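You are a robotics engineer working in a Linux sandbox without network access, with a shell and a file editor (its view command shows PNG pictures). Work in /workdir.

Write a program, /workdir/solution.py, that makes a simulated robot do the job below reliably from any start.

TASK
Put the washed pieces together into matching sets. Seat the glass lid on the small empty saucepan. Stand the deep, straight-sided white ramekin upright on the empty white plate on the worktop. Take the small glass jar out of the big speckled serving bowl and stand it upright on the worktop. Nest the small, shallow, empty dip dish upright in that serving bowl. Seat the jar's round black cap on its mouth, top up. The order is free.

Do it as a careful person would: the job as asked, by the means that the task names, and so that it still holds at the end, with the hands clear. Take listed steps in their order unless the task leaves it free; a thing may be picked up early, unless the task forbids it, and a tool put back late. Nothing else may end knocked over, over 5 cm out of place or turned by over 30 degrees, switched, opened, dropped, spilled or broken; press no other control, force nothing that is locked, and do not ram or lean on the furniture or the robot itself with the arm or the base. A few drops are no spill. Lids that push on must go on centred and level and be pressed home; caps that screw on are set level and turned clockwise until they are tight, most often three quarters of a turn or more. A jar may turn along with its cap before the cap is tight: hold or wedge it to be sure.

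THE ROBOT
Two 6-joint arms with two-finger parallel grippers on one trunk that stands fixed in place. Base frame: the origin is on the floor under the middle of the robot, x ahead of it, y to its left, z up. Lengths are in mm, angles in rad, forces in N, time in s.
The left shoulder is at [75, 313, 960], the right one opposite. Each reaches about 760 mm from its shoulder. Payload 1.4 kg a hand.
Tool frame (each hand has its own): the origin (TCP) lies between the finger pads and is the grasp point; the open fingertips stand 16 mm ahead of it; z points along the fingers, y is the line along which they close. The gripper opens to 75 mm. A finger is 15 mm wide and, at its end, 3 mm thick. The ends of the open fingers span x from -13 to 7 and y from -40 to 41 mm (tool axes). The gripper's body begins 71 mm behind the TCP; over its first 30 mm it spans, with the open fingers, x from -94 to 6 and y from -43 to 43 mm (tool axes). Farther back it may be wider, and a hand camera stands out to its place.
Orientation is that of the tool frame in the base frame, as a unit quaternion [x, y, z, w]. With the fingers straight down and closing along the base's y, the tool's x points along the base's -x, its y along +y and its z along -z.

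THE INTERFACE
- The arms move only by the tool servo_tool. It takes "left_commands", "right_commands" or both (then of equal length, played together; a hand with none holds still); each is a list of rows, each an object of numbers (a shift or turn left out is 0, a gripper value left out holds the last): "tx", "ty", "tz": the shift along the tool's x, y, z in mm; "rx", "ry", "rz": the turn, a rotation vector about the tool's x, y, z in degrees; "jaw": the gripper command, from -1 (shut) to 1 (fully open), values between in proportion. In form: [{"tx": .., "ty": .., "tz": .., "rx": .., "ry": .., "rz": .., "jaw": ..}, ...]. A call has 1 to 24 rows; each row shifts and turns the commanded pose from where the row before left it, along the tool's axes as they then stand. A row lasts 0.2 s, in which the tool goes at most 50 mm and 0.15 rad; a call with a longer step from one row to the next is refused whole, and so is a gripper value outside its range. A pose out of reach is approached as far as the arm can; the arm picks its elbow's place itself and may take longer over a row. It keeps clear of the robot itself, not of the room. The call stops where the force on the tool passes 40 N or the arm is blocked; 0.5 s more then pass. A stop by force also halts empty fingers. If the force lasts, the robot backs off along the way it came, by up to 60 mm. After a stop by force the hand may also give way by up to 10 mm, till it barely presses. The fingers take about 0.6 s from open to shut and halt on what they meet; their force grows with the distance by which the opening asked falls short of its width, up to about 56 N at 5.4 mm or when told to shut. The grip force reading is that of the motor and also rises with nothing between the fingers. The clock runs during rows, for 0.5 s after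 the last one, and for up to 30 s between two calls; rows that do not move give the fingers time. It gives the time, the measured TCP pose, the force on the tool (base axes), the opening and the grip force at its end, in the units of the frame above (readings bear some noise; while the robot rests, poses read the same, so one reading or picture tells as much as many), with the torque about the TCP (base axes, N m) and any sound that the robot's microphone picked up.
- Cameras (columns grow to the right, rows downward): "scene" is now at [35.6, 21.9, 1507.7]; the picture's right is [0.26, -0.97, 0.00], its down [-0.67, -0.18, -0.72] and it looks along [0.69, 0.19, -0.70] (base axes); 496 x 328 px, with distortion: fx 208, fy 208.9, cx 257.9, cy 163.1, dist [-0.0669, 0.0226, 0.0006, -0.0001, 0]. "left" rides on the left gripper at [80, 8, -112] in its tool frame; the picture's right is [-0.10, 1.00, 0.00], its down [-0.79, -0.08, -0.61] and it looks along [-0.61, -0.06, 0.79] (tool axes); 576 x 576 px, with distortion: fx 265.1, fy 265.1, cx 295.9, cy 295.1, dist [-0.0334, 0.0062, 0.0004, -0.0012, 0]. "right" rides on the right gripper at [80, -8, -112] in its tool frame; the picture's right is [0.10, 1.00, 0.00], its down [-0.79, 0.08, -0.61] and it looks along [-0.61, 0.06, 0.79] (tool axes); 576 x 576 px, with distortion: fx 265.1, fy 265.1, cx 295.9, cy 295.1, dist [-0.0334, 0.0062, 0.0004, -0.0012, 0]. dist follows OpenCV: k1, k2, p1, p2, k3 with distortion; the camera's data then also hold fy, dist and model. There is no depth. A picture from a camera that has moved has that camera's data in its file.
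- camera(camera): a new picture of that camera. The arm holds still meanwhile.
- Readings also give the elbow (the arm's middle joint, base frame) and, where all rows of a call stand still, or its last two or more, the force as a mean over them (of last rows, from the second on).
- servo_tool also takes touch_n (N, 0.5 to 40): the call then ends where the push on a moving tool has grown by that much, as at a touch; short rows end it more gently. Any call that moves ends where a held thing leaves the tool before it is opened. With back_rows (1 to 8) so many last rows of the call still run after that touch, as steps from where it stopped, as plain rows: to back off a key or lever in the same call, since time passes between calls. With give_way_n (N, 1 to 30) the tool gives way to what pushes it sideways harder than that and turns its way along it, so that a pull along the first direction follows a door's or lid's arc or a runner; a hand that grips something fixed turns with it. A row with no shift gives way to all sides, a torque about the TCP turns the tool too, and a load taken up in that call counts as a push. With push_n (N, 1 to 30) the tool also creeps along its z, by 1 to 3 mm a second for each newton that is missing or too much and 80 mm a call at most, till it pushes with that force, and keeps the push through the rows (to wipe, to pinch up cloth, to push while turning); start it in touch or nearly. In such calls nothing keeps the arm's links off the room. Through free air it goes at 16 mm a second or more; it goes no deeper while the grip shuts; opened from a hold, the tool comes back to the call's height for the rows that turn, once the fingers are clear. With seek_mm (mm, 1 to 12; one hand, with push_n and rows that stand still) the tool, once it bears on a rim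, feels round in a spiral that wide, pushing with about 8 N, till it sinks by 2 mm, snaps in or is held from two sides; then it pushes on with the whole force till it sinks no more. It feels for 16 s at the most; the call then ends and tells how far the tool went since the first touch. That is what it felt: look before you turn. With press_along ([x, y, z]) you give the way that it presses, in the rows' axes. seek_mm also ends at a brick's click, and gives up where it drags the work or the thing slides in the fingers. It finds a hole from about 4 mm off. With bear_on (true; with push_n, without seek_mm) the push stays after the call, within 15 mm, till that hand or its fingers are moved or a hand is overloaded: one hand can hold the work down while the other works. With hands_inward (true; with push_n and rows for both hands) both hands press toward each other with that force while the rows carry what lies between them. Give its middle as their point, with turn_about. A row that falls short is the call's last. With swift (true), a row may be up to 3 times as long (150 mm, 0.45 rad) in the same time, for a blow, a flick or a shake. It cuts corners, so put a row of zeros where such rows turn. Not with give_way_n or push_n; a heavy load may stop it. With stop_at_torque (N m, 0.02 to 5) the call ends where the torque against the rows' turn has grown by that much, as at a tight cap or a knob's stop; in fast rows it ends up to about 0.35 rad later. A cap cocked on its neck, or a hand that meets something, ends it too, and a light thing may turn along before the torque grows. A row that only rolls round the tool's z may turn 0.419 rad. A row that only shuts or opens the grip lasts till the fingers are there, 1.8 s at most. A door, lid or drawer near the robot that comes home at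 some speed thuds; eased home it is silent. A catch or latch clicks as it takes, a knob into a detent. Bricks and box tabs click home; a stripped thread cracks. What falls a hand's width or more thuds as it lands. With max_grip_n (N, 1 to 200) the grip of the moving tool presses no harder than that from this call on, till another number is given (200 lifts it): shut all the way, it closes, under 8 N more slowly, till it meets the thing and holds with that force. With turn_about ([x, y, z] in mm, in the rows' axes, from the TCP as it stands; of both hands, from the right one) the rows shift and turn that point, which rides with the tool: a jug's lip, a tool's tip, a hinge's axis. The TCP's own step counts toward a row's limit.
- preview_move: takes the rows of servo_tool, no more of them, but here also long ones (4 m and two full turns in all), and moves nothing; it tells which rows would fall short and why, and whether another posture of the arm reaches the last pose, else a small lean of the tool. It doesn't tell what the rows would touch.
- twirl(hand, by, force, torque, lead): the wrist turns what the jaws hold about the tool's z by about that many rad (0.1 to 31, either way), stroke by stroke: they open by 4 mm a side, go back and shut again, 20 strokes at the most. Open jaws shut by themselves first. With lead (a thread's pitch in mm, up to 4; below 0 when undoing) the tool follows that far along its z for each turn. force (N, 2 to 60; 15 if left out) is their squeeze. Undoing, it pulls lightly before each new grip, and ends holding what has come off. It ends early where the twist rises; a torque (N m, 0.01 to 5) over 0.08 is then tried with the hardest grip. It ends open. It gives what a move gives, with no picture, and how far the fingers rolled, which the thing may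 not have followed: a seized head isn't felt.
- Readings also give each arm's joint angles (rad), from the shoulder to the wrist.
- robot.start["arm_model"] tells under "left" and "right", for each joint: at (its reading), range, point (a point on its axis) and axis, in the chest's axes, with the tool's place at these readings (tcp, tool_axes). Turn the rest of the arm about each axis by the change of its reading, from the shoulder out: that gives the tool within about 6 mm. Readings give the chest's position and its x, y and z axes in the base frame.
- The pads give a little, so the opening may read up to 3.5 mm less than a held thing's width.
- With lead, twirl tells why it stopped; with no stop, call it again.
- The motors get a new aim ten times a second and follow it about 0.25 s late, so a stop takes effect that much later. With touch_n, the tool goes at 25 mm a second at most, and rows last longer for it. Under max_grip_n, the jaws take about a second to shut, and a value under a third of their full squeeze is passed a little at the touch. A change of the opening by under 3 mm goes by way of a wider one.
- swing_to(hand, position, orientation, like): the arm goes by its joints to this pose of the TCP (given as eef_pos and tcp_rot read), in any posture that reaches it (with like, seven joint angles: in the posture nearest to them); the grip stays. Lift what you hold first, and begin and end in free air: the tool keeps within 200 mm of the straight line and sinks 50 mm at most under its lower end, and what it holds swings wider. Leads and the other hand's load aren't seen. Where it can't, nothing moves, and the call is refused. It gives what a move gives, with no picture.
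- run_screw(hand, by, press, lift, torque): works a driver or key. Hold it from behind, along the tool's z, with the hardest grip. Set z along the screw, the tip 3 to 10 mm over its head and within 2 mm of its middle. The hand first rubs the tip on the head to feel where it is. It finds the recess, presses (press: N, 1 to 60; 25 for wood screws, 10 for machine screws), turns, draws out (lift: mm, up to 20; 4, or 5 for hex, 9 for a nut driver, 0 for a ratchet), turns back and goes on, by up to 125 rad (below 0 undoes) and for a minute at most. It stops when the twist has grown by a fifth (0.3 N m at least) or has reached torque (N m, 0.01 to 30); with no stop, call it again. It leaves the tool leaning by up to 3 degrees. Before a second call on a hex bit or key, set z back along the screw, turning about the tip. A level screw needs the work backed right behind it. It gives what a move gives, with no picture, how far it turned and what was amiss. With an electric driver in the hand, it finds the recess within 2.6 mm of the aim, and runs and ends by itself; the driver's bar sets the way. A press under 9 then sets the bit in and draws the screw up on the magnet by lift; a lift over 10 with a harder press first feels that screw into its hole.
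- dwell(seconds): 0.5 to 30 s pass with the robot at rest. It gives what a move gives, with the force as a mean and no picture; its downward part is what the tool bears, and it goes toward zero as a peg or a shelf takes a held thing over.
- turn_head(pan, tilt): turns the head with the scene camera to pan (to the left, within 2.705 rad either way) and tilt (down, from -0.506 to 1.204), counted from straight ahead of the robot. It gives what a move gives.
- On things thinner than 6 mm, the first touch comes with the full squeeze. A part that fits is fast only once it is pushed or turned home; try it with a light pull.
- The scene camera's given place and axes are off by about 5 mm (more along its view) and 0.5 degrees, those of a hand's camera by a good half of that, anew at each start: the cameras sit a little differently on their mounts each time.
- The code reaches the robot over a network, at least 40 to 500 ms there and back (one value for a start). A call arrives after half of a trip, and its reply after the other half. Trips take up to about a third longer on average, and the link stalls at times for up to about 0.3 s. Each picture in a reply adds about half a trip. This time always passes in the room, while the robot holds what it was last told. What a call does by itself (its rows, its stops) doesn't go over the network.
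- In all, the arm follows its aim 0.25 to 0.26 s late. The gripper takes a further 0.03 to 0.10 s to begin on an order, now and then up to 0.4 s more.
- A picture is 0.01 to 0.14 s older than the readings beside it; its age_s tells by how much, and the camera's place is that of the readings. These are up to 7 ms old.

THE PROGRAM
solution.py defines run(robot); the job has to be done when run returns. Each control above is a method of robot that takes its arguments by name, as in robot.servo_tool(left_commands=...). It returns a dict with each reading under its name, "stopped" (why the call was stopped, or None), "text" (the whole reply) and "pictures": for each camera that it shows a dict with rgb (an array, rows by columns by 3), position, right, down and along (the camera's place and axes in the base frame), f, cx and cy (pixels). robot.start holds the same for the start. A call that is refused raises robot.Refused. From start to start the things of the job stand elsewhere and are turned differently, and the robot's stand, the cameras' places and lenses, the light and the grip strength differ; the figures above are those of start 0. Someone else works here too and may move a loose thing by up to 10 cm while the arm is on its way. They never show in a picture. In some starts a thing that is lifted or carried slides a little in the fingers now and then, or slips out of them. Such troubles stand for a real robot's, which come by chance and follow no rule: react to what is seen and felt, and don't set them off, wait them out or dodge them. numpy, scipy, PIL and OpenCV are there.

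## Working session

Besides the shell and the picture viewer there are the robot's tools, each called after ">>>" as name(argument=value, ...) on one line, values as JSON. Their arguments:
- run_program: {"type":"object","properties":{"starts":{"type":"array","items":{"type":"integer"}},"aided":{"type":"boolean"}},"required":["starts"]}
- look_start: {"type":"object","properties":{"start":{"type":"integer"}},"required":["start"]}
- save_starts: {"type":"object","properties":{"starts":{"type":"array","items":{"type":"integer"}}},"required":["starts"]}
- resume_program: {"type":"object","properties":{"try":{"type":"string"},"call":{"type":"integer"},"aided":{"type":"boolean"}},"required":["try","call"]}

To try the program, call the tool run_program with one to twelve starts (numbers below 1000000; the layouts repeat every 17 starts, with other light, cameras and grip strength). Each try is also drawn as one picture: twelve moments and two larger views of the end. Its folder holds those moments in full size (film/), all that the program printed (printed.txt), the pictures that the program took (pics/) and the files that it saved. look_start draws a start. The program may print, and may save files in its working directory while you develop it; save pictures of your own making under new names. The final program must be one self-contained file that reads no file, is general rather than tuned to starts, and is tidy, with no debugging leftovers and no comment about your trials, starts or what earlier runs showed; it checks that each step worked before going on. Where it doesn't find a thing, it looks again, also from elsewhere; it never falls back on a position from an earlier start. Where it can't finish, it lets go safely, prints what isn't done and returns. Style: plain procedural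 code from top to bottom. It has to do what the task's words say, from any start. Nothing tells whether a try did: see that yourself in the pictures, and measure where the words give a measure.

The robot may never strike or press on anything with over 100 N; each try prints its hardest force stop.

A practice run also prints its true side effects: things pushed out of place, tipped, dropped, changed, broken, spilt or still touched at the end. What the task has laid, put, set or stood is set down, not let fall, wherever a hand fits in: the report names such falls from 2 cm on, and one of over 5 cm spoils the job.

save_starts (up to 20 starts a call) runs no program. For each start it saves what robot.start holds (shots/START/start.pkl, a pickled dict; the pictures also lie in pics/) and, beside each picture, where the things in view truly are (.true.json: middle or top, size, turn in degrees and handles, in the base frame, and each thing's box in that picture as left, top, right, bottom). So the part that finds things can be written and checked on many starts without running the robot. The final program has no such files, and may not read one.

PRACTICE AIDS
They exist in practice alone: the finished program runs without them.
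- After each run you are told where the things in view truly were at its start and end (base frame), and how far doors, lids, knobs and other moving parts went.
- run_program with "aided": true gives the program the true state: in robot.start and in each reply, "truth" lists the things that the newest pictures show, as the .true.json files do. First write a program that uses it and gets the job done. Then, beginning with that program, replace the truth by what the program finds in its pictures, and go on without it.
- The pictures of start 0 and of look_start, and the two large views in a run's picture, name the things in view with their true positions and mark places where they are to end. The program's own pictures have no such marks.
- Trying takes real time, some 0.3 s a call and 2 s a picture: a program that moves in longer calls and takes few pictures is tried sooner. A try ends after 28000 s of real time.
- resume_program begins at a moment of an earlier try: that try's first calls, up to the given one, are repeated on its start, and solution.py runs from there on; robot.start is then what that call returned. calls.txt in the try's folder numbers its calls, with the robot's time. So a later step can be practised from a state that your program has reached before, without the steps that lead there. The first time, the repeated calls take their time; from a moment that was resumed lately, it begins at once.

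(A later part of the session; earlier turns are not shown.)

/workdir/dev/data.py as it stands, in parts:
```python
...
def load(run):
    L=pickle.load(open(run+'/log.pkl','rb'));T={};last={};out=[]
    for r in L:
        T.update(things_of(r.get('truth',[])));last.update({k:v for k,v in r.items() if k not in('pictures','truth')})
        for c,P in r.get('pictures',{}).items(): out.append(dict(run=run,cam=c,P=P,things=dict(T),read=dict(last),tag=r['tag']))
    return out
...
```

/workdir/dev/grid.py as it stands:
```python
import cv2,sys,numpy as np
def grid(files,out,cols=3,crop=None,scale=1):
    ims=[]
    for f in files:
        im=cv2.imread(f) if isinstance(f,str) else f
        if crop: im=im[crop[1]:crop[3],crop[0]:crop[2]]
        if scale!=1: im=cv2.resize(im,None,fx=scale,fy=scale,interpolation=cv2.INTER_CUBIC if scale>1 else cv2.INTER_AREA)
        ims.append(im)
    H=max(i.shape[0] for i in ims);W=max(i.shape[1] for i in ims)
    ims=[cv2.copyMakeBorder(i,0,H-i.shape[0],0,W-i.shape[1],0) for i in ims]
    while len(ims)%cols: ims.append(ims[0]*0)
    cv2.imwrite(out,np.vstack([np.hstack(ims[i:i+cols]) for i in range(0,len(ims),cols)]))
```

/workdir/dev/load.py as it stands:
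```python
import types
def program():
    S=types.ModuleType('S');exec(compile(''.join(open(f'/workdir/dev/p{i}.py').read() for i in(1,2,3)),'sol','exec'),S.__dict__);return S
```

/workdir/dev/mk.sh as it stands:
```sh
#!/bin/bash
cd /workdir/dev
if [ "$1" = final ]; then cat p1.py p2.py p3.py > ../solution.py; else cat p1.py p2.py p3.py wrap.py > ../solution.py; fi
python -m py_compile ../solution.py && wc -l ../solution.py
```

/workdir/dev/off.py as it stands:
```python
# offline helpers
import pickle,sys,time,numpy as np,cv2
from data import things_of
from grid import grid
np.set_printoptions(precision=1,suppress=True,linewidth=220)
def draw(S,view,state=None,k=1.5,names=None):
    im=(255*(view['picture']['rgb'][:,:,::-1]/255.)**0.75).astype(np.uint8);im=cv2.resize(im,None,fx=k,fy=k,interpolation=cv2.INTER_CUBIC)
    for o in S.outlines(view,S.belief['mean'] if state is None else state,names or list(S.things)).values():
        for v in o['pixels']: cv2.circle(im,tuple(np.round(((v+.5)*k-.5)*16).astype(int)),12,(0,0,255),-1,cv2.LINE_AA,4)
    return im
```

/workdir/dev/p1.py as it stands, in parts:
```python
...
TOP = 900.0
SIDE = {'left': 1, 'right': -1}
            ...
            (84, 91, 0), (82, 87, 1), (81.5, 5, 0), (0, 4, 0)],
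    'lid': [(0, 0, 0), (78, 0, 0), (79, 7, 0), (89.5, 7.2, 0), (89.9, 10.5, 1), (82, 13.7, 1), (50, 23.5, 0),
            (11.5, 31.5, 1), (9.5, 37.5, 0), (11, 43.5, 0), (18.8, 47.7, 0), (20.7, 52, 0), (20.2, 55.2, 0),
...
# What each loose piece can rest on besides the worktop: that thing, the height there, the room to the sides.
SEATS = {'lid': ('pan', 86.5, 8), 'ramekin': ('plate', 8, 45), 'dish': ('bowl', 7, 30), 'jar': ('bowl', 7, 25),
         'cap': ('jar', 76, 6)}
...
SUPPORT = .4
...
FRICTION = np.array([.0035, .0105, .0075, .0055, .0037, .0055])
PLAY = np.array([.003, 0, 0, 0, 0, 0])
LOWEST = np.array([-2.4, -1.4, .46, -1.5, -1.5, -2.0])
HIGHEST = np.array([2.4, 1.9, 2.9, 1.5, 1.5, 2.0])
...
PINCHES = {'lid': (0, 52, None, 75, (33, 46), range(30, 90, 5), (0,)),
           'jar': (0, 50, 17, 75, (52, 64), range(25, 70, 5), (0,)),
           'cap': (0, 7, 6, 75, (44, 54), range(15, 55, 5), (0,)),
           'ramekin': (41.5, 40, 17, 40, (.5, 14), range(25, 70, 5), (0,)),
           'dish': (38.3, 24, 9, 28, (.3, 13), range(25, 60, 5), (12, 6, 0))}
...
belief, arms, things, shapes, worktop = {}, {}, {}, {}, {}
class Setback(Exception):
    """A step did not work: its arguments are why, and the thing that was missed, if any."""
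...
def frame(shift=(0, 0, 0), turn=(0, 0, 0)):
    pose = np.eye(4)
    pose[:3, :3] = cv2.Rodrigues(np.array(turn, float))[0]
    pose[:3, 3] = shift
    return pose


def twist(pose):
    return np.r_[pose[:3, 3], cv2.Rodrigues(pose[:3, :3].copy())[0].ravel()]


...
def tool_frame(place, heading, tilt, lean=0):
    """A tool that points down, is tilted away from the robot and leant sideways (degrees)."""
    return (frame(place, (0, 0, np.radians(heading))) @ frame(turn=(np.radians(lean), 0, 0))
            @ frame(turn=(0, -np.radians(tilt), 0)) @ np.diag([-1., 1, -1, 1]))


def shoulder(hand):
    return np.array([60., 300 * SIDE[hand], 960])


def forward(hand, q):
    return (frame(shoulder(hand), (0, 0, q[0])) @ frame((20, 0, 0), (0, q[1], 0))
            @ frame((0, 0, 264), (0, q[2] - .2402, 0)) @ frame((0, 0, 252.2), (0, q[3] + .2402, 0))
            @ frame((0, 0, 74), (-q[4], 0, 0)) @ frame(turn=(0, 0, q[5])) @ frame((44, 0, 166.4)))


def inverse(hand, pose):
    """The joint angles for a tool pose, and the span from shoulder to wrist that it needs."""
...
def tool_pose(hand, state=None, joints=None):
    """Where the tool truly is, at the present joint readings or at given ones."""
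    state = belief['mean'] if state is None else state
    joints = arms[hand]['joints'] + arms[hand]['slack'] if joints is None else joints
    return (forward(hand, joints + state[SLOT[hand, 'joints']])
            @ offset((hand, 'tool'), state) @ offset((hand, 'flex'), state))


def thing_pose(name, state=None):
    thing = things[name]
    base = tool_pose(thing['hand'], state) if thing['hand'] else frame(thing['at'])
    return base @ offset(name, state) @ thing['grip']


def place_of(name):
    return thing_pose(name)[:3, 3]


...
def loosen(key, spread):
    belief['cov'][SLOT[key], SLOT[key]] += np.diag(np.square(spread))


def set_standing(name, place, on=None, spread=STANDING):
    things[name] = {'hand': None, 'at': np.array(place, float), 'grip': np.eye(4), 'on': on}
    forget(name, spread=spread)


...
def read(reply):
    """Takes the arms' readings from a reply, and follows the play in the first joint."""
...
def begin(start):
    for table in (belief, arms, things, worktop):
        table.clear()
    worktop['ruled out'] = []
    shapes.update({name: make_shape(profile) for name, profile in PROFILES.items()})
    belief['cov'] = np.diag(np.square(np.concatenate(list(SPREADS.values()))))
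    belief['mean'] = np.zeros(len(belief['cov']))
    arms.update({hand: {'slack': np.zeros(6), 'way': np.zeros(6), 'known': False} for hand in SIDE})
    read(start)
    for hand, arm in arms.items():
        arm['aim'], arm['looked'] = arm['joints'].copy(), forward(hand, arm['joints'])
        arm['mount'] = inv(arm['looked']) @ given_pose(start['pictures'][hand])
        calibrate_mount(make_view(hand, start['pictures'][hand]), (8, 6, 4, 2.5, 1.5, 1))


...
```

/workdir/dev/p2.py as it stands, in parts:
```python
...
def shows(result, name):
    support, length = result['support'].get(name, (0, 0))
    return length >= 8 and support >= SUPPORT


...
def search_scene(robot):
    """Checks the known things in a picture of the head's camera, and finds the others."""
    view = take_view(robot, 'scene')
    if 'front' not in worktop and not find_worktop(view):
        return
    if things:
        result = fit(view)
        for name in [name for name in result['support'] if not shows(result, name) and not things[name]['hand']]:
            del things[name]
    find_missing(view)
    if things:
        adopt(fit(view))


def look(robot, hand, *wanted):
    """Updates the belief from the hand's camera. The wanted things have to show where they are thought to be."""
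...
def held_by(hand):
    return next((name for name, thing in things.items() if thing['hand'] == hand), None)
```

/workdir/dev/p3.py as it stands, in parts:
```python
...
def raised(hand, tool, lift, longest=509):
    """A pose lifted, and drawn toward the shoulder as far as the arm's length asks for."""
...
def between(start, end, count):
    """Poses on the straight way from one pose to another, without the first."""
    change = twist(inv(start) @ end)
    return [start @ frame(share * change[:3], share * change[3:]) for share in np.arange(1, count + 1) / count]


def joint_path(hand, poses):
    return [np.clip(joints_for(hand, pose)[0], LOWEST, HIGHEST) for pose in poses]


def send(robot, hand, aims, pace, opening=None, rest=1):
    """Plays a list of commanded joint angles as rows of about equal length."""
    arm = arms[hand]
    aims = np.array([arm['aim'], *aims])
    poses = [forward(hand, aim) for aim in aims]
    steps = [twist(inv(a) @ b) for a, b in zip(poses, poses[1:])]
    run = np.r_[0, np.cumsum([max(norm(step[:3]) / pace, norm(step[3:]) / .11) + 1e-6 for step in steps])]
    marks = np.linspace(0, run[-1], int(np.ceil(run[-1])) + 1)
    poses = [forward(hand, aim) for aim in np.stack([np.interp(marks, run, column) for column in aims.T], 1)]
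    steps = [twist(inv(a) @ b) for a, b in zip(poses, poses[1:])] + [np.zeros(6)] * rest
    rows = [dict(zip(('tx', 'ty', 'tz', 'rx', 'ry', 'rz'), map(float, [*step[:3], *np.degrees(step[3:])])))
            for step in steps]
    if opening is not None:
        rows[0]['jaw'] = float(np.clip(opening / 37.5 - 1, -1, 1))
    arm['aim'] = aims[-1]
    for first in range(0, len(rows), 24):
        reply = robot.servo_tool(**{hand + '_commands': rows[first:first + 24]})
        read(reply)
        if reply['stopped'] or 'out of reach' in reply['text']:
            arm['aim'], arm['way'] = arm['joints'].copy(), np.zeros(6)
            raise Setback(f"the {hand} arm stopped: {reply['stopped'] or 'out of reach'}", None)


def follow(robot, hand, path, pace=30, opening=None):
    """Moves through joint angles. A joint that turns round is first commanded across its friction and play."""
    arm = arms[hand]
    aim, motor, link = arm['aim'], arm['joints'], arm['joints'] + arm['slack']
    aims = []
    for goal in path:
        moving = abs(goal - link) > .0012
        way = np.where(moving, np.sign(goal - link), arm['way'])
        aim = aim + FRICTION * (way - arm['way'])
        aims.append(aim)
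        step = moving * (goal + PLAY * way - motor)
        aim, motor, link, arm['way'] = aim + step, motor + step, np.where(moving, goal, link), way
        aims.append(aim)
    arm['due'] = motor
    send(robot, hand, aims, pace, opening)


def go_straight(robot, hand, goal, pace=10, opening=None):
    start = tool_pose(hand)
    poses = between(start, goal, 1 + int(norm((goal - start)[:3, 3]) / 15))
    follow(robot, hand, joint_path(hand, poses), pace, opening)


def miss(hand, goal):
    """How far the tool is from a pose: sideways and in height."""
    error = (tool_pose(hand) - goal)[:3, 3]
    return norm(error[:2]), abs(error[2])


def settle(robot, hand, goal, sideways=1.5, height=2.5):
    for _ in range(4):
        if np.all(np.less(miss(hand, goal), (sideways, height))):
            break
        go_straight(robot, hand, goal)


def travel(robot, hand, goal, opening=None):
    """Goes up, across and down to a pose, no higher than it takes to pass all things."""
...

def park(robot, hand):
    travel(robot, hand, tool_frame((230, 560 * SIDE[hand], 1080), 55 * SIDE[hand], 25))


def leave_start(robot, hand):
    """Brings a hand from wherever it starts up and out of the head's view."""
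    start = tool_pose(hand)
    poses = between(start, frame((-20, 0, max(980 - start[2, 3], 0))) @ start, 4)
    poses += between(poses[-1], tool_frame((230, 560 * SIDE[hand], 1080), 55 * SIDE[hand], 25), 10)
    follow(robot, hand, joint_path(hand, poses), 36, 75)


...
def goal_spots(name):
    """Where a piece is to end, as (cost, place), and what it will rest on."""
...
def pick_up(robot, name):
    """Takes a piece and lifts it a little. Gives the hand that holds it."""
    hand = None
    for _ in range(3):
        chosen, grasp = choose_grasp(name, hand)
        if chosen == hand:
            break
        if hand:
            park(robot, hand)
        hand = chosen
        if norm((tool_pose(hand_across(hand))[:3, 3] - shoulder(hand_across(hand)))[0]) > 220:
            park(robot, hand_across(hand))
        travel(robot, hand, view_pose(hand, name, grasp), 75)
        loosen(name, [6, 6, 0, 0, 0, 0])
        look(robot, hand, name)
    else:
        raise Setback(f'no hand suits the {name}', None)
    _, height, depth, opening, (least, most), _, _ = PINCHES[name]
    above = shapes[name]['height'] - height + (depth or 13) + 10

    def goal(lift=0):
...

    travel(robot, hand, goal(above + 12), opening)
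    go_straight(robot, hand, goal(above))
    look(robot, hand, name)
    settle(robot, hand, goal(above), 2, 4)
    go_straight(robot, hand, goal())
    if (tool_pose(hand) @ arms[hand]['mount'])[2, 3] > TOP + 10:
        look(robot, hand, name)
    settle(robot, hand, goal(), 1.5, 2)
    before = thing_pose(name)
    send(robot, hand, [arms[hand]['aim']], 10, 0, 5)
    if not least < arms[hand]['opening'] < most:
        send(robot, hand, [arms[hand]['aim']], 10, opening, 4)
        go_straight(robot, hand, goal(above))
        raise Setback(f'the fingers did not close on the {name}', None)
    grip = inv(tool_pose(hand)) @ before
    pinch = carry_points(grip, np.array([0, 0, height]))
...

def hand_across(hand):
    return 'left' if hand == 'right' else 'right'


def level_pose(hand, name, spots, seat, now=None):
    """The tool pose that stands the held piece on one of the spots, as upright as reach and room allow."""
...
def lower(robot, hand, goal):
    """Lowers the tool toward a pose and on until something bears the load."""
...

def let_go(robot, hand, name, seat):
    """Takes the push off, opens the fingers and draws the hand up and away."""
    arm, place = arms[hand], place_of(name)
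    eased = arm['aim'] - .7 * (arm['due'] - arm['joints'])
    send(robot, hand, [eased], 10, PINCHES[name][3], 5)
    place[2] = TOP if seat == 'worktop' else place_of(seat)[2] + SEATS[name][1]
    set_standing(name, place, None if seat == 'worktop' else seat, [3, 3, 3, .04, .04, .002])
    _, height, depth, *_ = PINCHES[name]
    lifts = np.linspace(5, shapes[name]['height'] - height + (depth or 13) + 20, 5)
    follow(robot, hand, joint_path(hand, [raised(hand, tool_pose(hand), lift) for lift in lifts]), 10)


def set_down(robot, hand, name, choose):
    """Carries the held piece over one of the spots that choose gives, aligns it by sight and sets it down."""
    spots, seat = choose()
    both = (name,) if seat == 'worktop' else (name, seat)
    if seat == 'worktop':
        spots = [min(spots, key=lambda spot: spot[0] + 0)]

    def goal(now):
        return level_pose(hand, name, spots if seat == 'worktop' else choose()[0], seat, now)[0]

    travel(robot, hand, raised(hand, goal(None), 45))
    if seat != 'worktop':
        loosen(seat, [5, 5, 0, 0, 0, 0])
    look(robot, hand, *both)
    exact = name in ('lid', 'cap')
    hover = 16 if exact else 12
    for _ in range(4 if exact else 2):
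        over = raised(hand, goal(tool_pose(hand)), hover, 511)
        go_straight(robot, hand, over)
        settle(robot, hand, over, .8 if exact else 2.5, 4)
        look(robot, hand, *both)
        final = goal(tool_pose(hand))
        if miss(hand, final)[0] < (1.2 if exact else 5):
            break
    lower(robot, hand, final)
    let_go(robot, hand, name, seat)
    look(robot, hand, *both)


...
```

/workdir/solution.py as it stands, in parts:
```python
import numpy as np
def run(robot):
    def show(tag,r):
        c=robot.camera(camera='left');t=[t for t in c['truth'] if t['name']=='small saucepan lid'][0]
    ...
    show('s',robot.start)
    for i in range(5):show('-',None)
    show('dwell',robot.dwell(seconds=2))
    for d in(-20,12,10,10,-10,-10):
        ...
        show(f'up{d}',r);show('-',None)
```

```bash
cd /workdir/dev; cat > fr.py <<'EOF'
from off import *
from load import program
S=program()
def joints(rep,hand):
    a,f=rep[hand+'_joint angles'],-S.SIDE[hand]
    return np.array([f*a[0],a[1],a[3],a[4],f*(np.pi/2-a[5]),f*a[6]])
def jac(hand,q):
    P=S.forward(hand,q);J=np.zeros((6,6))
    for i in range(6):
        d=np.zeros(6);d[i]=1e-5;Q=S.forward(hand,q+d)
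        J[:3,i]=(Q-P)[:3,3]/1e-5/1000;J[3:,i]=cv2.Rodrigues(Q[:3,:3]@P[:3,:3].T)[0].ravel()/1e-5
    return J
def records(run):
    L=pickle.load(open(f'/workdir/runs/{run}/log.pkl','rb'));s=int(run.split('start')[1])
    st=pickle.load(open(f'/workdir/shots/{s}/start.pkl','rb'))
    aim={h:S.forward(h,joints(st,h)) for h in S.SIDE};last={h:joints(st,h) for h in S.SIDE};out=[]
    for e in L:
        if e['call']!='servo_tool':continue
        for h in S.SIDE:
            if h+'_commands' in e['kw']:
                path=[]
                for r in e['kw'][h+'_commands']:
                    aim[h]=aim[h]@S.frame([r.get(k,0) for k in('tx','ty','tz')],np.radians([r.get(k,0) for k in('rx','ry','rz')]));path.append(S.inverse(h,aim[h])[0])
                q=joints(e['rep'],h);w=np.r_[e['rep'][h+'_wrist_force'],e['rep'][h+'_moment']]
                out.append(dict(n=e['n'],hand=h,aim=path[-1],q=q,dq=q-last[h],tau=jac(h,q).T@w,op=e['rep'][h+'_opening'],path=np.array(path)));last[h]=q
    return out
if __name__=='__main__':
    np.set_printoptions(precision=2,suppress=True,linewidth=220)
    R=[]
    for run in sys.argv[1:]:
        for r in records(run):
            print(r['n'],r['hand'][0],f"{r['op']:.0f}",'q',r['q'][1:4],'e',np.round(1000*(r['aim']-r['q'])),'dq',np.round(1000*r['dq']),'tau',r['tau']);R.append(r)
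    E=np.array([r['aim']-r['q'] for r in R]);T=np.array([r['tau'] for r in R])
    for j in range(6):print(j,np.polyfit(E[:,j],T[:,j],1),np.corrcoef(E[:,j],T[:,j])[0,1])
EOF
export OMP_NUM_THREADS=1; python fr.py 007_start1 007_start15
```

```text
1 l 75 q [-0.02  1.46  1.27] e [ -2.   5.  -7.  -6.  -1. -12.] dq [1007. -152. -607.  336.  -14.   33.] tau [-0.05  0.13  0.42  0.31  0.   -0.  ]
2 r 75 q [-0.02  1.47  1.26] e [ -4.   8. -21.   8.   3.   5.] dq [-993. -157. -595.  325.   11.  -26.] tau [-0.01  0.63  1.21  0.7  -0.01  0.  ]
4 l 75 q [-0.1   1.85  0.65] e [  4. -15.  16. -15.   4.   3.] dq [-1384.   -89.   392.  -623.   274.  -316.] tau [-0.16 -0.76 -1.65 -0.99 -0.03 -0.06]
6 l 75 q [-0.13  2.22 -0.02] e [  7. -14.  17. -11.  -6.   7.] dq [ 155.  -24.  372. -671. -256.  257.] tau [-0.24 -0.05 -0.8  -0.51 -0.1  -0.03]
7 l 75 q [-0.11  2.27 -0.07] e [ 2.  4.  8. -6.  1. -2.] dq [-11.  19.  47. -52. -11.  -9.] tau [ 0.41 -0.61 -0.51 -0.2   0.16  0.04]
9 l 75 q [-0.12  2.26 -0.07] e [ -4. -10. -11.   4.  11.  -4.] dq [ -1. -10.  -9.   9.  13.   0.] tau [0.52 0.71 0.77 0.34 0.21 0.06]
10 l 75 q [-0.11  2.25 -0.06] e [-4.  8. -6.  1.  5. -5.] dq [-7. 10. -8.  3.  8. -1.] tau [0.54 0.49 1.24 0.68 0.21 0.06]
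11 l 75 q [-0.07  2.33 -0.19] e [ -2.  12.  10. -18.   2.  -5.] dq [  -2.   42.   85. -125.  -10.    0.] tau [ 0.29 -0.91 -1.04 -0.49  0.12  0.03]
13 l 75 q [-0.06  2.34 -0.19] e [  4.   5.  10. -21.   3.   3.] dq [14.  9.  2. -4.  7.  5.] tau [-0.28 -0.47 -0.35 -0.19 -0.11 -0.03]
14 l 75 q [-0.07  2.33 -0.2 ] e [  1. -12.  12. -15.   1.  -7.] dq [  3. -11.  -2.  -9. -11.  -5.] tau [-0.3  -0.16 -0.97 -0.54 -0.12 -0.03]
15 l 75 q [-0.07  2.35 -0.2 ] e [-4. 10.  3.  3.  7.  1.] dq [-12.   2.  11.  -1.   7.   5.] tau [ 0.47 -0.83 -0.74 -0.32  0.19  0.05]
16 l 40 q [-0.07  2.35 -0.2 ] e [-4.  8.  3. -0.  8.  1.] dq [ 0.  2.  0.  3. -1.  0.] tau [ 0.56 -0.76 -0.92 -0.43  0.23  0.06]
17 l 40 q [-0.11  2.26 -0.01] e [ -1. -28. -28. -36.   5.   1.] dq [ -3. -42. -82. 192.   3.   0.] tau [0.09 1.97 2.1  0.9  0.04 0.01]
19 l 40 q [0.69 0.79 0.61] e [  6.   2. -44. -36.  -2.  -1.] dq [   87.   801. -1477.   616.    -5.     2.] tau [-0.14  3.31  3.87  2.82 -0.04  0.  ]
21 l 40 q [0.68 0.96 0.47] e [ -3. -37. -23. -55.   6. -10.] dq [  -7.  -16.  169. -136.    2.   -4.] tau [ 0.42  0.68 -1.23 -1.49  0.12  0.02]
22 l 40 q [0.67 0.95 0.47] e [ -0. -44. -16. -63.   1.   3.] dq [ -5. -12.  -1.   0.   5.   0.] tau [ 0.59  2.1   0.88 -0.02  0.16  0.04]
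23 l 40 q [0.66 0.95 0.47] e [  9. -48.  -8. -69.  -5.   1.] dq [ 7. -2.  0. -2. -5.  4.] tau [-0.19  2.04  0.43 -0.52 -0.05 -0.02]
24 l 40 q [0.65 0.97 0.46] e [  7. -42. -15. -61.  -5.  -5.] dq [  3. -10.  14. -14.   0.  -6.] tau [0.32 2.35 1.36 0.38 0.09 0.03]
26 l 40 q [0.63 1.08 0.34] e [  2. -32.  -6. -50.  10.   6.] dq [   5.  -21.  111. -115.   -6.    2.] tau [-0.11  1.3  -0.04 -0.53 -0.02 -0.01]
27 l 75 q [0.61 1.07 0.29] e [  6. -16.  -0. -11.   2.   6.] dq [  0. -23. -12. -47.   2.   0.] tau [0.24 1.17 1.14 0.63 0.06 0.02]
28 l 75 q [0.65 0.83 0.47] e [ -0.  15. -18.  17.   5.   4.] dq [   6.   40. -239.  174.   -3.    2.] tau [0.28 0.66 1.54 1.4  0.07 0.03]
1 l 75 q [-0.01  1.46  1.26] e [ 2.  3. -8.  1. -3. -2.] dq [ 995. -147. -608.  335.  -25.   25.] tau [-0.1   0.27  0.59  0.38 -0.05 -0.02]
2 r 75 q [-0.02  1.46  1.27] e [-2.  6. -7. -9.  3.  5.] dq [-1005.  -157.  -610.   330.    21.   -28.] tau [-0.09  0.64  1.75  1.21 -0.06 -0.01]
4 l 75 q [-0.19  1.93  0.62] e [ -5. -15.  13.  -5.   0.   3.] dq [-1070.  -178.   470.  -648.    19.   -33.] tau [-0.48 -0.88 -2.45 -1.59 -0.22 -0.06]
6 l 75 q [-0.26  2.25  0.09] e [ -7. -12.   9.  -5.   6.  -6.] dq [  -7.  -63.  326. -530.    7.   -5.] tau [ 0.17 -0.71 -1.71 -0.96  0.07  0.02]
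7 l 75 q [-0.24  2.29  0.04] e [-8.  8.  7. -6.  9. -4.] dq [ -2.  16.  37. -51.   4. -13.] tau [ 0.22 -0.79 -0.83 -0.34  0.1   0.02]
9 l 75 q [-0.26  2.29  0.06] e [ -9. -13.  11.   3.  13.  -4.] dq [ -5. -21.  -2.  21.   3.   0.] tau [ 0.26  0.17 -0.39 -0.31  0.11  0.03]
10 l 75 q [-0.22  2.39 -0.08] e [-4.  7.  4. -4.  5. -3.] dq [  -5.   40.  100. -136.   12.   -1.] tau [ 0.11 -0.6  -0.3  -0.06  0.05  0.01]
12 l 75 q [-0.23  2.38 -0.07] e [ 7. -8. -8.  1. -6. -3.] dq [  5. -12.  -4.  10.  -3.   0.] tau [-0.15  0.53  0.27  0.05 -0.07 -0.02]
13 l 75 q [-0.23  2.39 -0.08] e [ 5. 16.  3. -6. -1. -3.] dq [  7.   3.   7. -10.  -9.   0.] tau [-0.41 -0.85 -0.75 -0.29 -0.18 -0.05]
14 l 40 q [-0.23  2.39 -0.08] e [ 5. 12.  3. -4.  2. -3.] dq [ 0.  4.  0. -2. -3.  0.] tau [-0.21 -0.68 -1.01 -0.49 -0.09 -0.03]
15 l 40 q [-0.26  2.29  0.13] e [  1. -20. -24. -46.   2.  -1.] dq [  4. -35. -98. 209.   0.  -2.] tau [-0.06  2.28  2.58  0.92 -0.03 -0.  ]
17 l 40 q [0.68 0.7  0.7 ] e [ -6.  -3. -28. -34.   6.  -3.] dq [  -35.   939. -1590.   571.    -4.     2.] tau [-0.23  4.36  5.52  4.46 -0.06  0.  ]
19 l 40 q [0.72 0.77 0.62] e [  5.   0. -24. -50.   2.   5.] dq [  7.  37.  63. -80.   2.   7.] tau [-0.49 -0.04 -0.06 -0.05 -0.13 -0.03]
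20 l 40 q [0.73 0.73 0.62] e [  3. -13. -18. -53.   1.  -4.] dq [  5.  17. -33.  -2.  -3.  -4.] tau [-0.55  2.87  3.51  2.7  -0.15 -0.03]
21 l 40 q [0.73 0.76 0.62] e [ -4. -48.  -7. -58.  -2.   4.] dq [-7.  0. 26.  2.  1.  5.] tau [ 0.08  0.81 -1.09 -1.76  0.02 -0.  ]
22 l 40 q [0.72 0.75 0.61] e [ -2. -45. -16. -56.  -3.  -0.] dq [ -2. -17. -10.  -7.  -1. -10.] tau [0.18 2.68 1.93 0.87 0.05 0.02]
23 l 40 q [0.72 0.74 0.63] e [  6. -22.  13. -60.  -0.   5.] dq [ 6.  1. -9. 17. -4. 12.] tau [-0.06  0.44 -0.01 -0.26 -0.02 -0.01]
0 [-27.07   0.04] -0.4123866752970873
1 [-34.33   0.29] -0.49194401367211804
2 [-85.86  -0.08] -0.761789354566928
3 [-2.98  0.1 ] -0.062043721804478764
4 [11.3  -0.01] 0.4671282832442466
5 [-1.62  0.  ] -0.2379853154359019
```

```bash
cd /workdir/dev; python - <<'EOF'
import re
p=open('p1.py').read()
p=p.replace("'lid': [(0, 0, 0), (78, 0, 0), (79, 7, 0),","'lid': [(0, 0, 0), (80, 0, 0), (80.6, 7, 0),")
p=p.replace("SEATS = {'lid': ('pan', 86.5, 8),","SEATS = {'lid': ('pan', 86, 8),")
p=p.replace("""LOWEST = np""","""# How far each joint gives for a newton at a lever of one mm, and what the pieces weigh.
GIVE = np.array([0, 9, 12.5, 52, 0, 0]) * 1e-6
WEIGHTS = {'lid': 4.0, 'ramekin': 1.5, 'jar': 1.2, 'dish': .7, 'cap': .1, None: 0}
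LOWEST = np""")
p=p.replace("{'slack': np.zeros(6), 'way': np.zeros(6), 'known': False}","{'slack': np.zeros(6), 'way': np.zeros(6), 'sag': np.zeros(6), 'known': False}")
open('p1.py','w').write(p)

p=open('p2.py').read()
p=p.replace("""        for name in [name for name in result['support'] if not shows(result, name) and not things[name]['hand']]:
            del things[name]
""","""        covered = [thing['on'] for name, thing in things.items() if shows(result, name)]
        for name, (support, length) in result['support'].items():
            if length >= 8 and support < SUPPORT and not things[name]['hand'] and name not in covered:
                del things[name]
""")
open('p2.py','w').write(p)

p=open('p3.py').read()
a=p.index('def send(');b=p.index('def go_straight(')
p=p[:a]+'''def send(robot, hand, aims, pace, opening=None, rest=1):
    """Plays a list of commanded joint angles in calls that start and end softly."""
    arm = arms[hand]
    aims = np.array([arm['aim'], *aims])
    poses = [forward(hand, aim) for aim in aims]
    steps = [twist(inv(a) @ b) for a, b in zip(poses, poses[1:])]
    run = np.r_[0, np.cumsum([max(norm(step[:3]) / pace, norm(step[3:]) / .11) + 1e-6 for step in steps])]
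    calls = int(np.ceil(run[-1] / 20))
    eased = np.cumsum(np.convolve(np.ones(int(np.ceil(run[-1] / calls))), np.ones(3)))
    for call in range(calls):
        marks = (call + np.r_[0, eased] / eased[-1]) * run[-1] / calls
        path = np.stack([np.interp(marks, run, column) for column in aims.T], 1)
        poses = [forward(hand, aim) for aim in path]
        steps = [twist(inv(a) @ b) for a, b in zip(poses, poses[1:])] + [np.zeros(6)] * rest
        rows = [dict(zip(('tx', 'ty', 'tz', 'rx', 'ry', 'rz'), map(float, [*step[:3], *np.degrees(step[3:])])))
                for step in steps]
        if opening is not None:
            rows[0]['jaw'] = float(np.clip(opening / 37.5 - 1, -1, 1))
        reply = robot.servo_tool(**{hand + '_commands': rows})
        read(reply)
        arm['aim'] = path[-1]
        if reply['stopped'] or 'out of reach' in reply['text']:
            arm.update(aim=arm['joints'].copy(), way=np.zeros(6), sag=np.zeros(6))
            raise Setback(f"the {hand} arm stopped: {reply['stopped'] or 'out of reach'}", None)


def sag(hand, joints):
    """What has to be commanded beyond the joint angles to bear the hand's load."""
    heights = [forward(hand, joints + change)[2, 3] for change in 1e-3 * np.eye(6)]
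    return WEIGHTS[held_by(hand)] * GIVE * 1e3 * (heights - forward(hand, joints)[2, 3])


def follow(robot, hand, path, pace=30, opening=None):
    """Moves through joint angles. A joint that turns round is first commanded across its friction and play."""
    arm = arms[hand]
    aim, motor, link = arm['aim'], arm['joints'], arm['joints'] + arm['slack']
    aims = []
    for goal in path:
        moving = abs(goal - link) > .0012
        way, load = np.where(moving, np.sign(goal - link), arm['way']), sag(hand, goal)
        aim = aim + FRICTION * (way - arm['way']) + load - arm['sag']
        aims.append(aim)
        step = moving * (goal + PLAY * way - motor)
        aim, motor, link = aim + step, motor + step, np.where(moving, goal, link)
        arm.update(way=way, sag=load)
        aims.append(aim)
    arm['due'] = motor
    send(robot, hand, aims, pace, opening)


'''+p[b:]
p=p.replace('''def park(robot, hand):
    travel(robot, hand, tool_frame((230, 560 * SIDE[hand], 1080), 55 * SIDE[hand], 25))
''','''def park_pose(hand):
    return tool_frame((230, 560 * SIDE[hand], 1080), 55 * SIDE[hand], 25)


def park(robot, hand):
    if max(miss(hand, park_pose(hand))) > 40:
        travel(robot, hand, park_pose(hand), 75)
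''')
p=p.replace("poses += between(poses[-1], tool_frame((230, 560 * SIDE[hand], 1080), 55 * SIDE[hand], 25), 10)","poses += between(poses[-1], park_pose(hand), 10)")
p=p.replace('''        if norm((tool_pose(hand_across(hand))[:3, 3] - shoulder(hand_across(hand)))[0]) > 220:
            park(robot, hand_across(hand))
''','')
p=p.replace('''def hand_across(hand):
    return 'left' if hand == 'right' else 'right'


''','')
p=p.replace("settle(robot, hand, goal(), 1.5, 2)","settle(robot, hand, goal(), 2, 2.5)")
a=p.index('def let_go(')
p=p[:a]+'''def let_go(robot, hand, name, seat):
    """Takes all push and pull off the arm, opens the fingers and draws the hand up and away."""
    arm, place = arms[hand], place_of(name)
    send(robot, hand, [arm['joints']], 6)
    arm.update(way=np.zeros(6), sag=np.zeros(6))
    send(robot, hand, [arm['aim']], 10, PINCHES[name][3], 2)
    place[2] = TOP if seat == 'worktop' else place_of(seat)[2] + SEATS[name][1]
    set_standing(name, place, None if seat == 'worktop' else seat, [3, 3, 3, .04, .04, .002])
    _, height, depth, *_ = PINCHES[name]
    lifts = np.linspace(5, shapes[name]['height'] - height + (depth or 13) + 20, 5)
    follow(robot, hand, joint_path(hand, [raised(hand, tool_pose(hand), lift) for lift in lifts]), 10)


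def set_down(robot, hand, name, spots, seat):
    """Carries the held piece over one of the spots on its seat, aligns it by sight and sets it down."""
    both = (name,) if seat == 'worktop' else (name, seat)

    def goal(now):
        return level_pose(hand, name, spots if seat == 'worktop' else goal_spots(name)[0], seat, now)[0]

    travel(robot, hand, raised(hand, goal(None), 45))
    if seat != 'worktop':
        loosen(seat, [5, 5, 0, 0, 0, 0])
    look(robot, hand, *both)
    within = {'cap': 1, 'lid': 2.5}.get(name, 5)
    for _ in range(4):
        over = raised(hand, goal(tool_pose(hand)), 16, 511)
        go_straight(robot, hand, over)
        settle(robot, hand, over, .8 * within, 7)
        look(robot, hand, *both)
        final = goal(tool_pose(hand))
        if miss(hand, final)[0] < within:
            break
    lower(robot, hand, final)
    look(robot, hand, name)
    let_go(robot, hand, name, seat)
    look(robot, hand, name)


def is_done(name):
    if name not in things or things[name]['hand']:
        return False
    pose, on = thing_pose(name), things[name]['on']
    if name == 'jar':
        return on is None and pose[2, 2] > .99
    seat, height, room = SEATS[name]
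    if on != seat or seat not in things:
        return False
    apart = pose[:3, 3] - place_of(seat)
    return norm(apart[:2]) < room and abs(apart[2] - height) < 5 and pose[2, 2] > .99


def run(robot):
    begin(robot.start)
    for hand in SIDE:
        leave_start(robot, hand)
    for name in ('lid', 'ramekin', 'jar', 'dish', 'cap'):
        for _ in range(2):
            try:
                search_scene(robot)
                hand = pick_up(robot, name)
                set_down(robot, hand, name, *goal_spots(name))
                print(name, is_done(name))
                park(robot, hand)
                break
            except Setback as setback:
                print(name, setback.args)
                if any(held_by(hand) for hand in SIDE):
                    return
                things.pop(setback.args[1], None)
                for hand in SIDE:
                    park(robot, hand)
    search_scene(robot)
'''
open('p3.py','w').write(p)
EOF
./mk.sh
```

```text
1128 ../solution.py
```

>>> run_program(starts=[1,15,3], aided=true)

```text
start 1: the program ran to its end; ended at 203 s after 96 calls; force stops 0; side effects: dip dish is still touched; picture: runs/009_start1/film.png
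truly, at the start (base frame, mm): small saucepan lid middle [470.0, 200.0, 929.0], turned -90.0 degrees; small saucepan middle [676.0, 282.0, 949.0], turned 91.0 degrees; ramekin middle [434.0, -140.0, 923.0], turned 43.0 degrees; side plate middle [630.0, -5.0, 910.0], turned -90.0 degrees; green pesto jar middle [630.0, -225.0, 950.0], turned -90.0 degrees; right worktop top [770.0, 15.0, 900.0], turned -90.0 degrees; dip dish middle [433.0, -298.0, 915.0], turned -85.0 degrees; serving bowl middle [630.0, -225.0, 942.0], turned -90.0 degrees; lid middle [450.0, 40.0, 906.0], turned -90.0 degrees; inset hob front knob middle [515.0, 438.0, 920.0], turned to 0.0 degrees (shut 0.0, open 240.0); inset hob rear knob middle [620.0, 438.0, 920.0], turned to 0.0 degrees (shut 0.0, open 240.0); top utensil chest drawer middle [592.0, 0.0, 779.0], slid to 0.0 (shut 0.0, open 475.0)
truly, at the end (base frame, mm): small saucepan lid middle [676.0, 198.0, 1016.0], turned -85.0 degrees; small saucepan middle [676.0, 282.0, 949.0], turned 91.0 degrees; ramekin middle [634.0, -3.0, 929.0], turned 68.0 degrees; side plate middle [630.0, -5.0, 910.0], turned -90.0 degrees; green pesto jar middle [423.0, -124.0, 943.0], turned -70.0 degrees; right worktop top [770.0, 15.0, 900.0], turned -90.0 degrees; dip dish middle [641.0, -235.0, 923.0], turned -60.0 degrees; serving bowl middle [630.0, -225.0, 942.0], turned -90.0 degrees; lid middle [450.0, 40.0, 906.0], turned -90.0 degrees; top utensil chest drawer middle [592.0, 0.0, 779.0], slid to 0.0 (shut 0.0, open 475.0); inset hob front knob middle [515.0, 438.0, 920.0], turned to 0.0 degrees (shut 0.0, open 240.0); second utensil chest drawer middle [592.0, 0.0, 635.0], slid to 0.0 (shut 0.0, open 475.0); butter pat middle [931.0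, 15.0, 913.0]; butter saucer middle [945.0, 35.0, 907.0], turned -90.0 degrees; butter pat middle [933.0, 56.0, 913.0]; butter pat middle [968.0, 35.0, 913.0]
truly, parts that move: inset hob front knob turns from 0 (shut) to 240 (open) degrees: 0 at the start, 0 to 0 on the way, 0 at the end; inset hob rear knob turns from 0 (shut) to 240 (open) degrees: 0 at the start, 0 to 0 on the way, 0 at the end; top utensil chest drawer slides from 0 (shut) to 475 (open) mm: 0 at the start, 0 to 0 on the way, 0 at the end; second utensil chest drawer slides from 0 (shut) to 475 (open) mm: 0 at the start, 0 to 0 on the way, 0 at the end; hob isolator switch turns from 0 (shut) to 90 (open) degrees: 90 at the start, 90 to 90 on the way, 90 at the end
lid True
ramekin True
jar True
dish ('the dish is not where it was thought to be', 'dish')

start 15: the program ran to its end; ended at 230 s after 112 calls; force stops 0; side effects: none; picture: runs/009_start15/film.png
truly, at the start (base frame, mm): small saucepan lid middle [453.0, 273.0, 929.0], turned -8.0 degrees; small saucepan middle [675.0, 325.0, 949.0], turned 90.0 degrees; ramekin middle [445.0, -7.0, 923.0], turned 153.0 degrees; side plate middle [630.0, 45.0, 910.0], turned -90.0 degrees; green pesto jar middle [630.0, -175.0, 950.0], turned -90.0 degrees; right worktop top [770.0, 65.0, 900.0], turned -90.0 degrees; dip dish middle [405.0, -131.0, 915.0], turned 77.0 degrees; serving bowl middle [630.0, -175.0, 942.0], turned -90.0 degrees; lid middle [450.0, 90.0, 906.0], turned -90.0 degrees; inset hob front knob middle [515.0, 488.0, 920.0], turned to 0.0 degrees (shut 0.0, open 240.0); hob isolator switch middle [600.0, -331.0, 720.0], turned to 90.0 degrees (shut 0.0, open 90.0); inset hob rear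 knob middle [620.0, 488.0, 920.0], turned to 0.0 degrees (shut 0.0, open 240.0); top utensil chest drawer middle [592.0, 50.0, 779.0], slid to 0.0 (shut 0.0, open 475.0)
truly, at the end (base frame, mm): small saucepan lid middle [675.0, 241.0, 1015.0], turned -9.0 degrees; small saucepan middle [675.0, 325.0, 949.0], turned 90.0 degrees; ramekin middle [637.0, 42.0, 929.0], turned 149.0 degrees; side plate middle [630.0, 45.0, 910.0], turned -90.0 degrees; green pesto jar middle [625.0, -188.0, 950.0], turned -70.0 degrees; right worktop top [770.0, 65.0, 900.0], turned -90.0 degrees; dip dish middle [405.0, -131.0, 915.0], turned 77.0 degrees; serving bowl middle [630.0, -175.0, 942.0], turned -90.0 degrees; lid middle [625.0, -188.0, 993.0], turned -124.0 degrees; inset hob front knob middle [515.0, 488.0, 920.0], turned to 0.0 degrees (shut 0.0, open 240.0); inset hob rear knob middle [620.0, 488.0, 920.0], turned to 0.0 degrees (shut 0.0, open 240.0)
truly, parts that move: inset hob front knob turns from 0 (shut) to 240 (open) degrees: 0 at the start, 0 to 0 on the way, 0 at the end; hob isolator switch turns from 0 (shut) to 90 (open) degrees: 90 at the start, 90 to 90 on the way, 90 at the end; inset hob rear knob turns from 0 (shut) to 240 (open) degrees: 0 at the start, 0 to 0 on the way, 0 at the end; top utensil chest drawer slides from 0 (shut) to 475 (open) mm: 0 at the start, 0 to 0 on the way, 0 at the end; second utensil chest drawer slides from 0 (shut) to 475 (open) mm: 0 at the start, 0 to 0 on the way, 0 at the end; third utensil chest drawer slides from 0 (shut) to 475 (open) mm: 0 at the start, 0 to 0 on the way, 0 at the end
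lid True
ramekin True
jar ('the jar is not where it was thought to be', 'jar')
jar ('the jar is not where it was thought to be', 'jar')
dish ('no hand can bring the dish to its place', None)
dish ('no hand can bring the dish to its place', None)
cap True

start 3: the program ran to its end; ended at 213 s after 91 calls; force stops 0; side effects: dip dish is still touched; picture: runs/009_start3/film.png
truly, at the start (base frame, mm): small saucepan lid middle [431.0, 70.0, 929.0], turned -169.0 degrees; small saucepan middle [679.0, 138.0, 949.0], turned 94.0 degrees; ramekin middle [399.0, -226.0, 923.0], turned -154.0 degrees; side plate middle [630.0, -155.0, 910.0], turned -90.0 degrees; green pesto jar middle [630.0, -375.0, 950.0], turned -90.0 degrees; right worktop top [770.0, -135.0, 900.0], turned -90.0 degrees; dip dish middle [453.0, -430.0, 915.0], turned 118.0 degrees; serving bowl middle [630.0, -375.0, 942.0], turned -90.0 degrees; lid middle [450.0, -110.0, 906.0], turned -90.0 degrees; inset hob front knob middle [515.0, 288.0, 920.0], turned to 0.0 degrees (shut 0.0, open 240.0); inset hob rear knob middle [620.0, 288.0, 920.0], turned to 0.0 degrees (shut 0.0, open 240.0); top utensil chest drawer middle [592.0, -150.0, 779.0], slid to 0.0 (shut 0.0, open 475.0); right pan cupboard door middle [394.0, 388.0, 510.0], turned to 0.0 degrees (shut 0.0, open 108.0); second utensil chest drawer middle [592.0, -150.0, 635.0], slid to 0.0 (shut 0.0, open 475.0)
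truly, at the end (base frame, mm): small saucepan lid middle [685.0, 55.0, 1016.0], turned -175.0 degrees; small saucepan middle [679.0, 138.0, 949.0], turned 94.0 degrees; ramekin middle [634.0, -156.0, 929.0], turned -150.0 degrees; side plate middle [630.0, -155.0, 910.0], turned -90.0 degrees; green pesto jar middle [436.0, -264.0, 943.0], turned -76.0 degrees; right worktop top [770.0, -135.0, 900.0], turned -90.0 degrees; dip dish middle [633.0, -378.0, 958.0], turned 126.0 degrees; serving bowl middle [630.0, -375.0, 942.0], turned -90.0 degrees; lid middle [450.0, -110.0, 906.0], turned -90.0 degrees; top utensil chest drawer middle [592.0, -150.0, 779.0], slid to 0.0 (shut 0.0, open 475.0); striped tea towel middle [592.0, 649.0, 915.0], its own corners [[794.0, 610.0, 913.0], [824.0, 585.0, 913.0], [518.0, 560.0, 913.0], [472.0, 546.0, 915.0]], 38% lying open; butter pat middle [931.0, -135.0, 913.0]; inset hob front knob middle [515.0, 288.0, 920.0], turned to 0.0 degrees (shut 0.0, open 240.0); second utensil chest drawer middle [592.0, -150.0, 635.0], slid to 0.0 (shut 0.0, open 475.0); butter saucer middle [945.0, -115.0, 907.0], turned -90.0 degrees
truly, parts that move: inset hob front knob turns from 0 (shut) to 240 (open) degrees: 0 at the start, 0 to 0 on the way, 0 at the end; inset hob rear knob turns from 0 (shut) to 240 (open) degrees: 0 at the start, 0 to 0 on the way, 0 at the end; top utensil chest drawer slides from 0 (shut) to 475 (open) mm: 0 at the start, 0 to 0 on the way, 0 at the end; right pan cupboard door turns from 0 (shut) to 108 (open) degrees: 0 at the start, 0 to 0 on the way, 0 at the end; second utensil chest drawer slides from 0 (shut) to 475 (open) mm: 0 at the start, 0 to 0 on the way, 0 at the end; table hob rear knob turns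 from 0 (shut) to 240 (open) degrees: 0 at the start, 0 to 0 on the way, 0 at the end
lid True
ramekin True
jar True
dish ('the dish is not where it was thought to be', 'dish')
```

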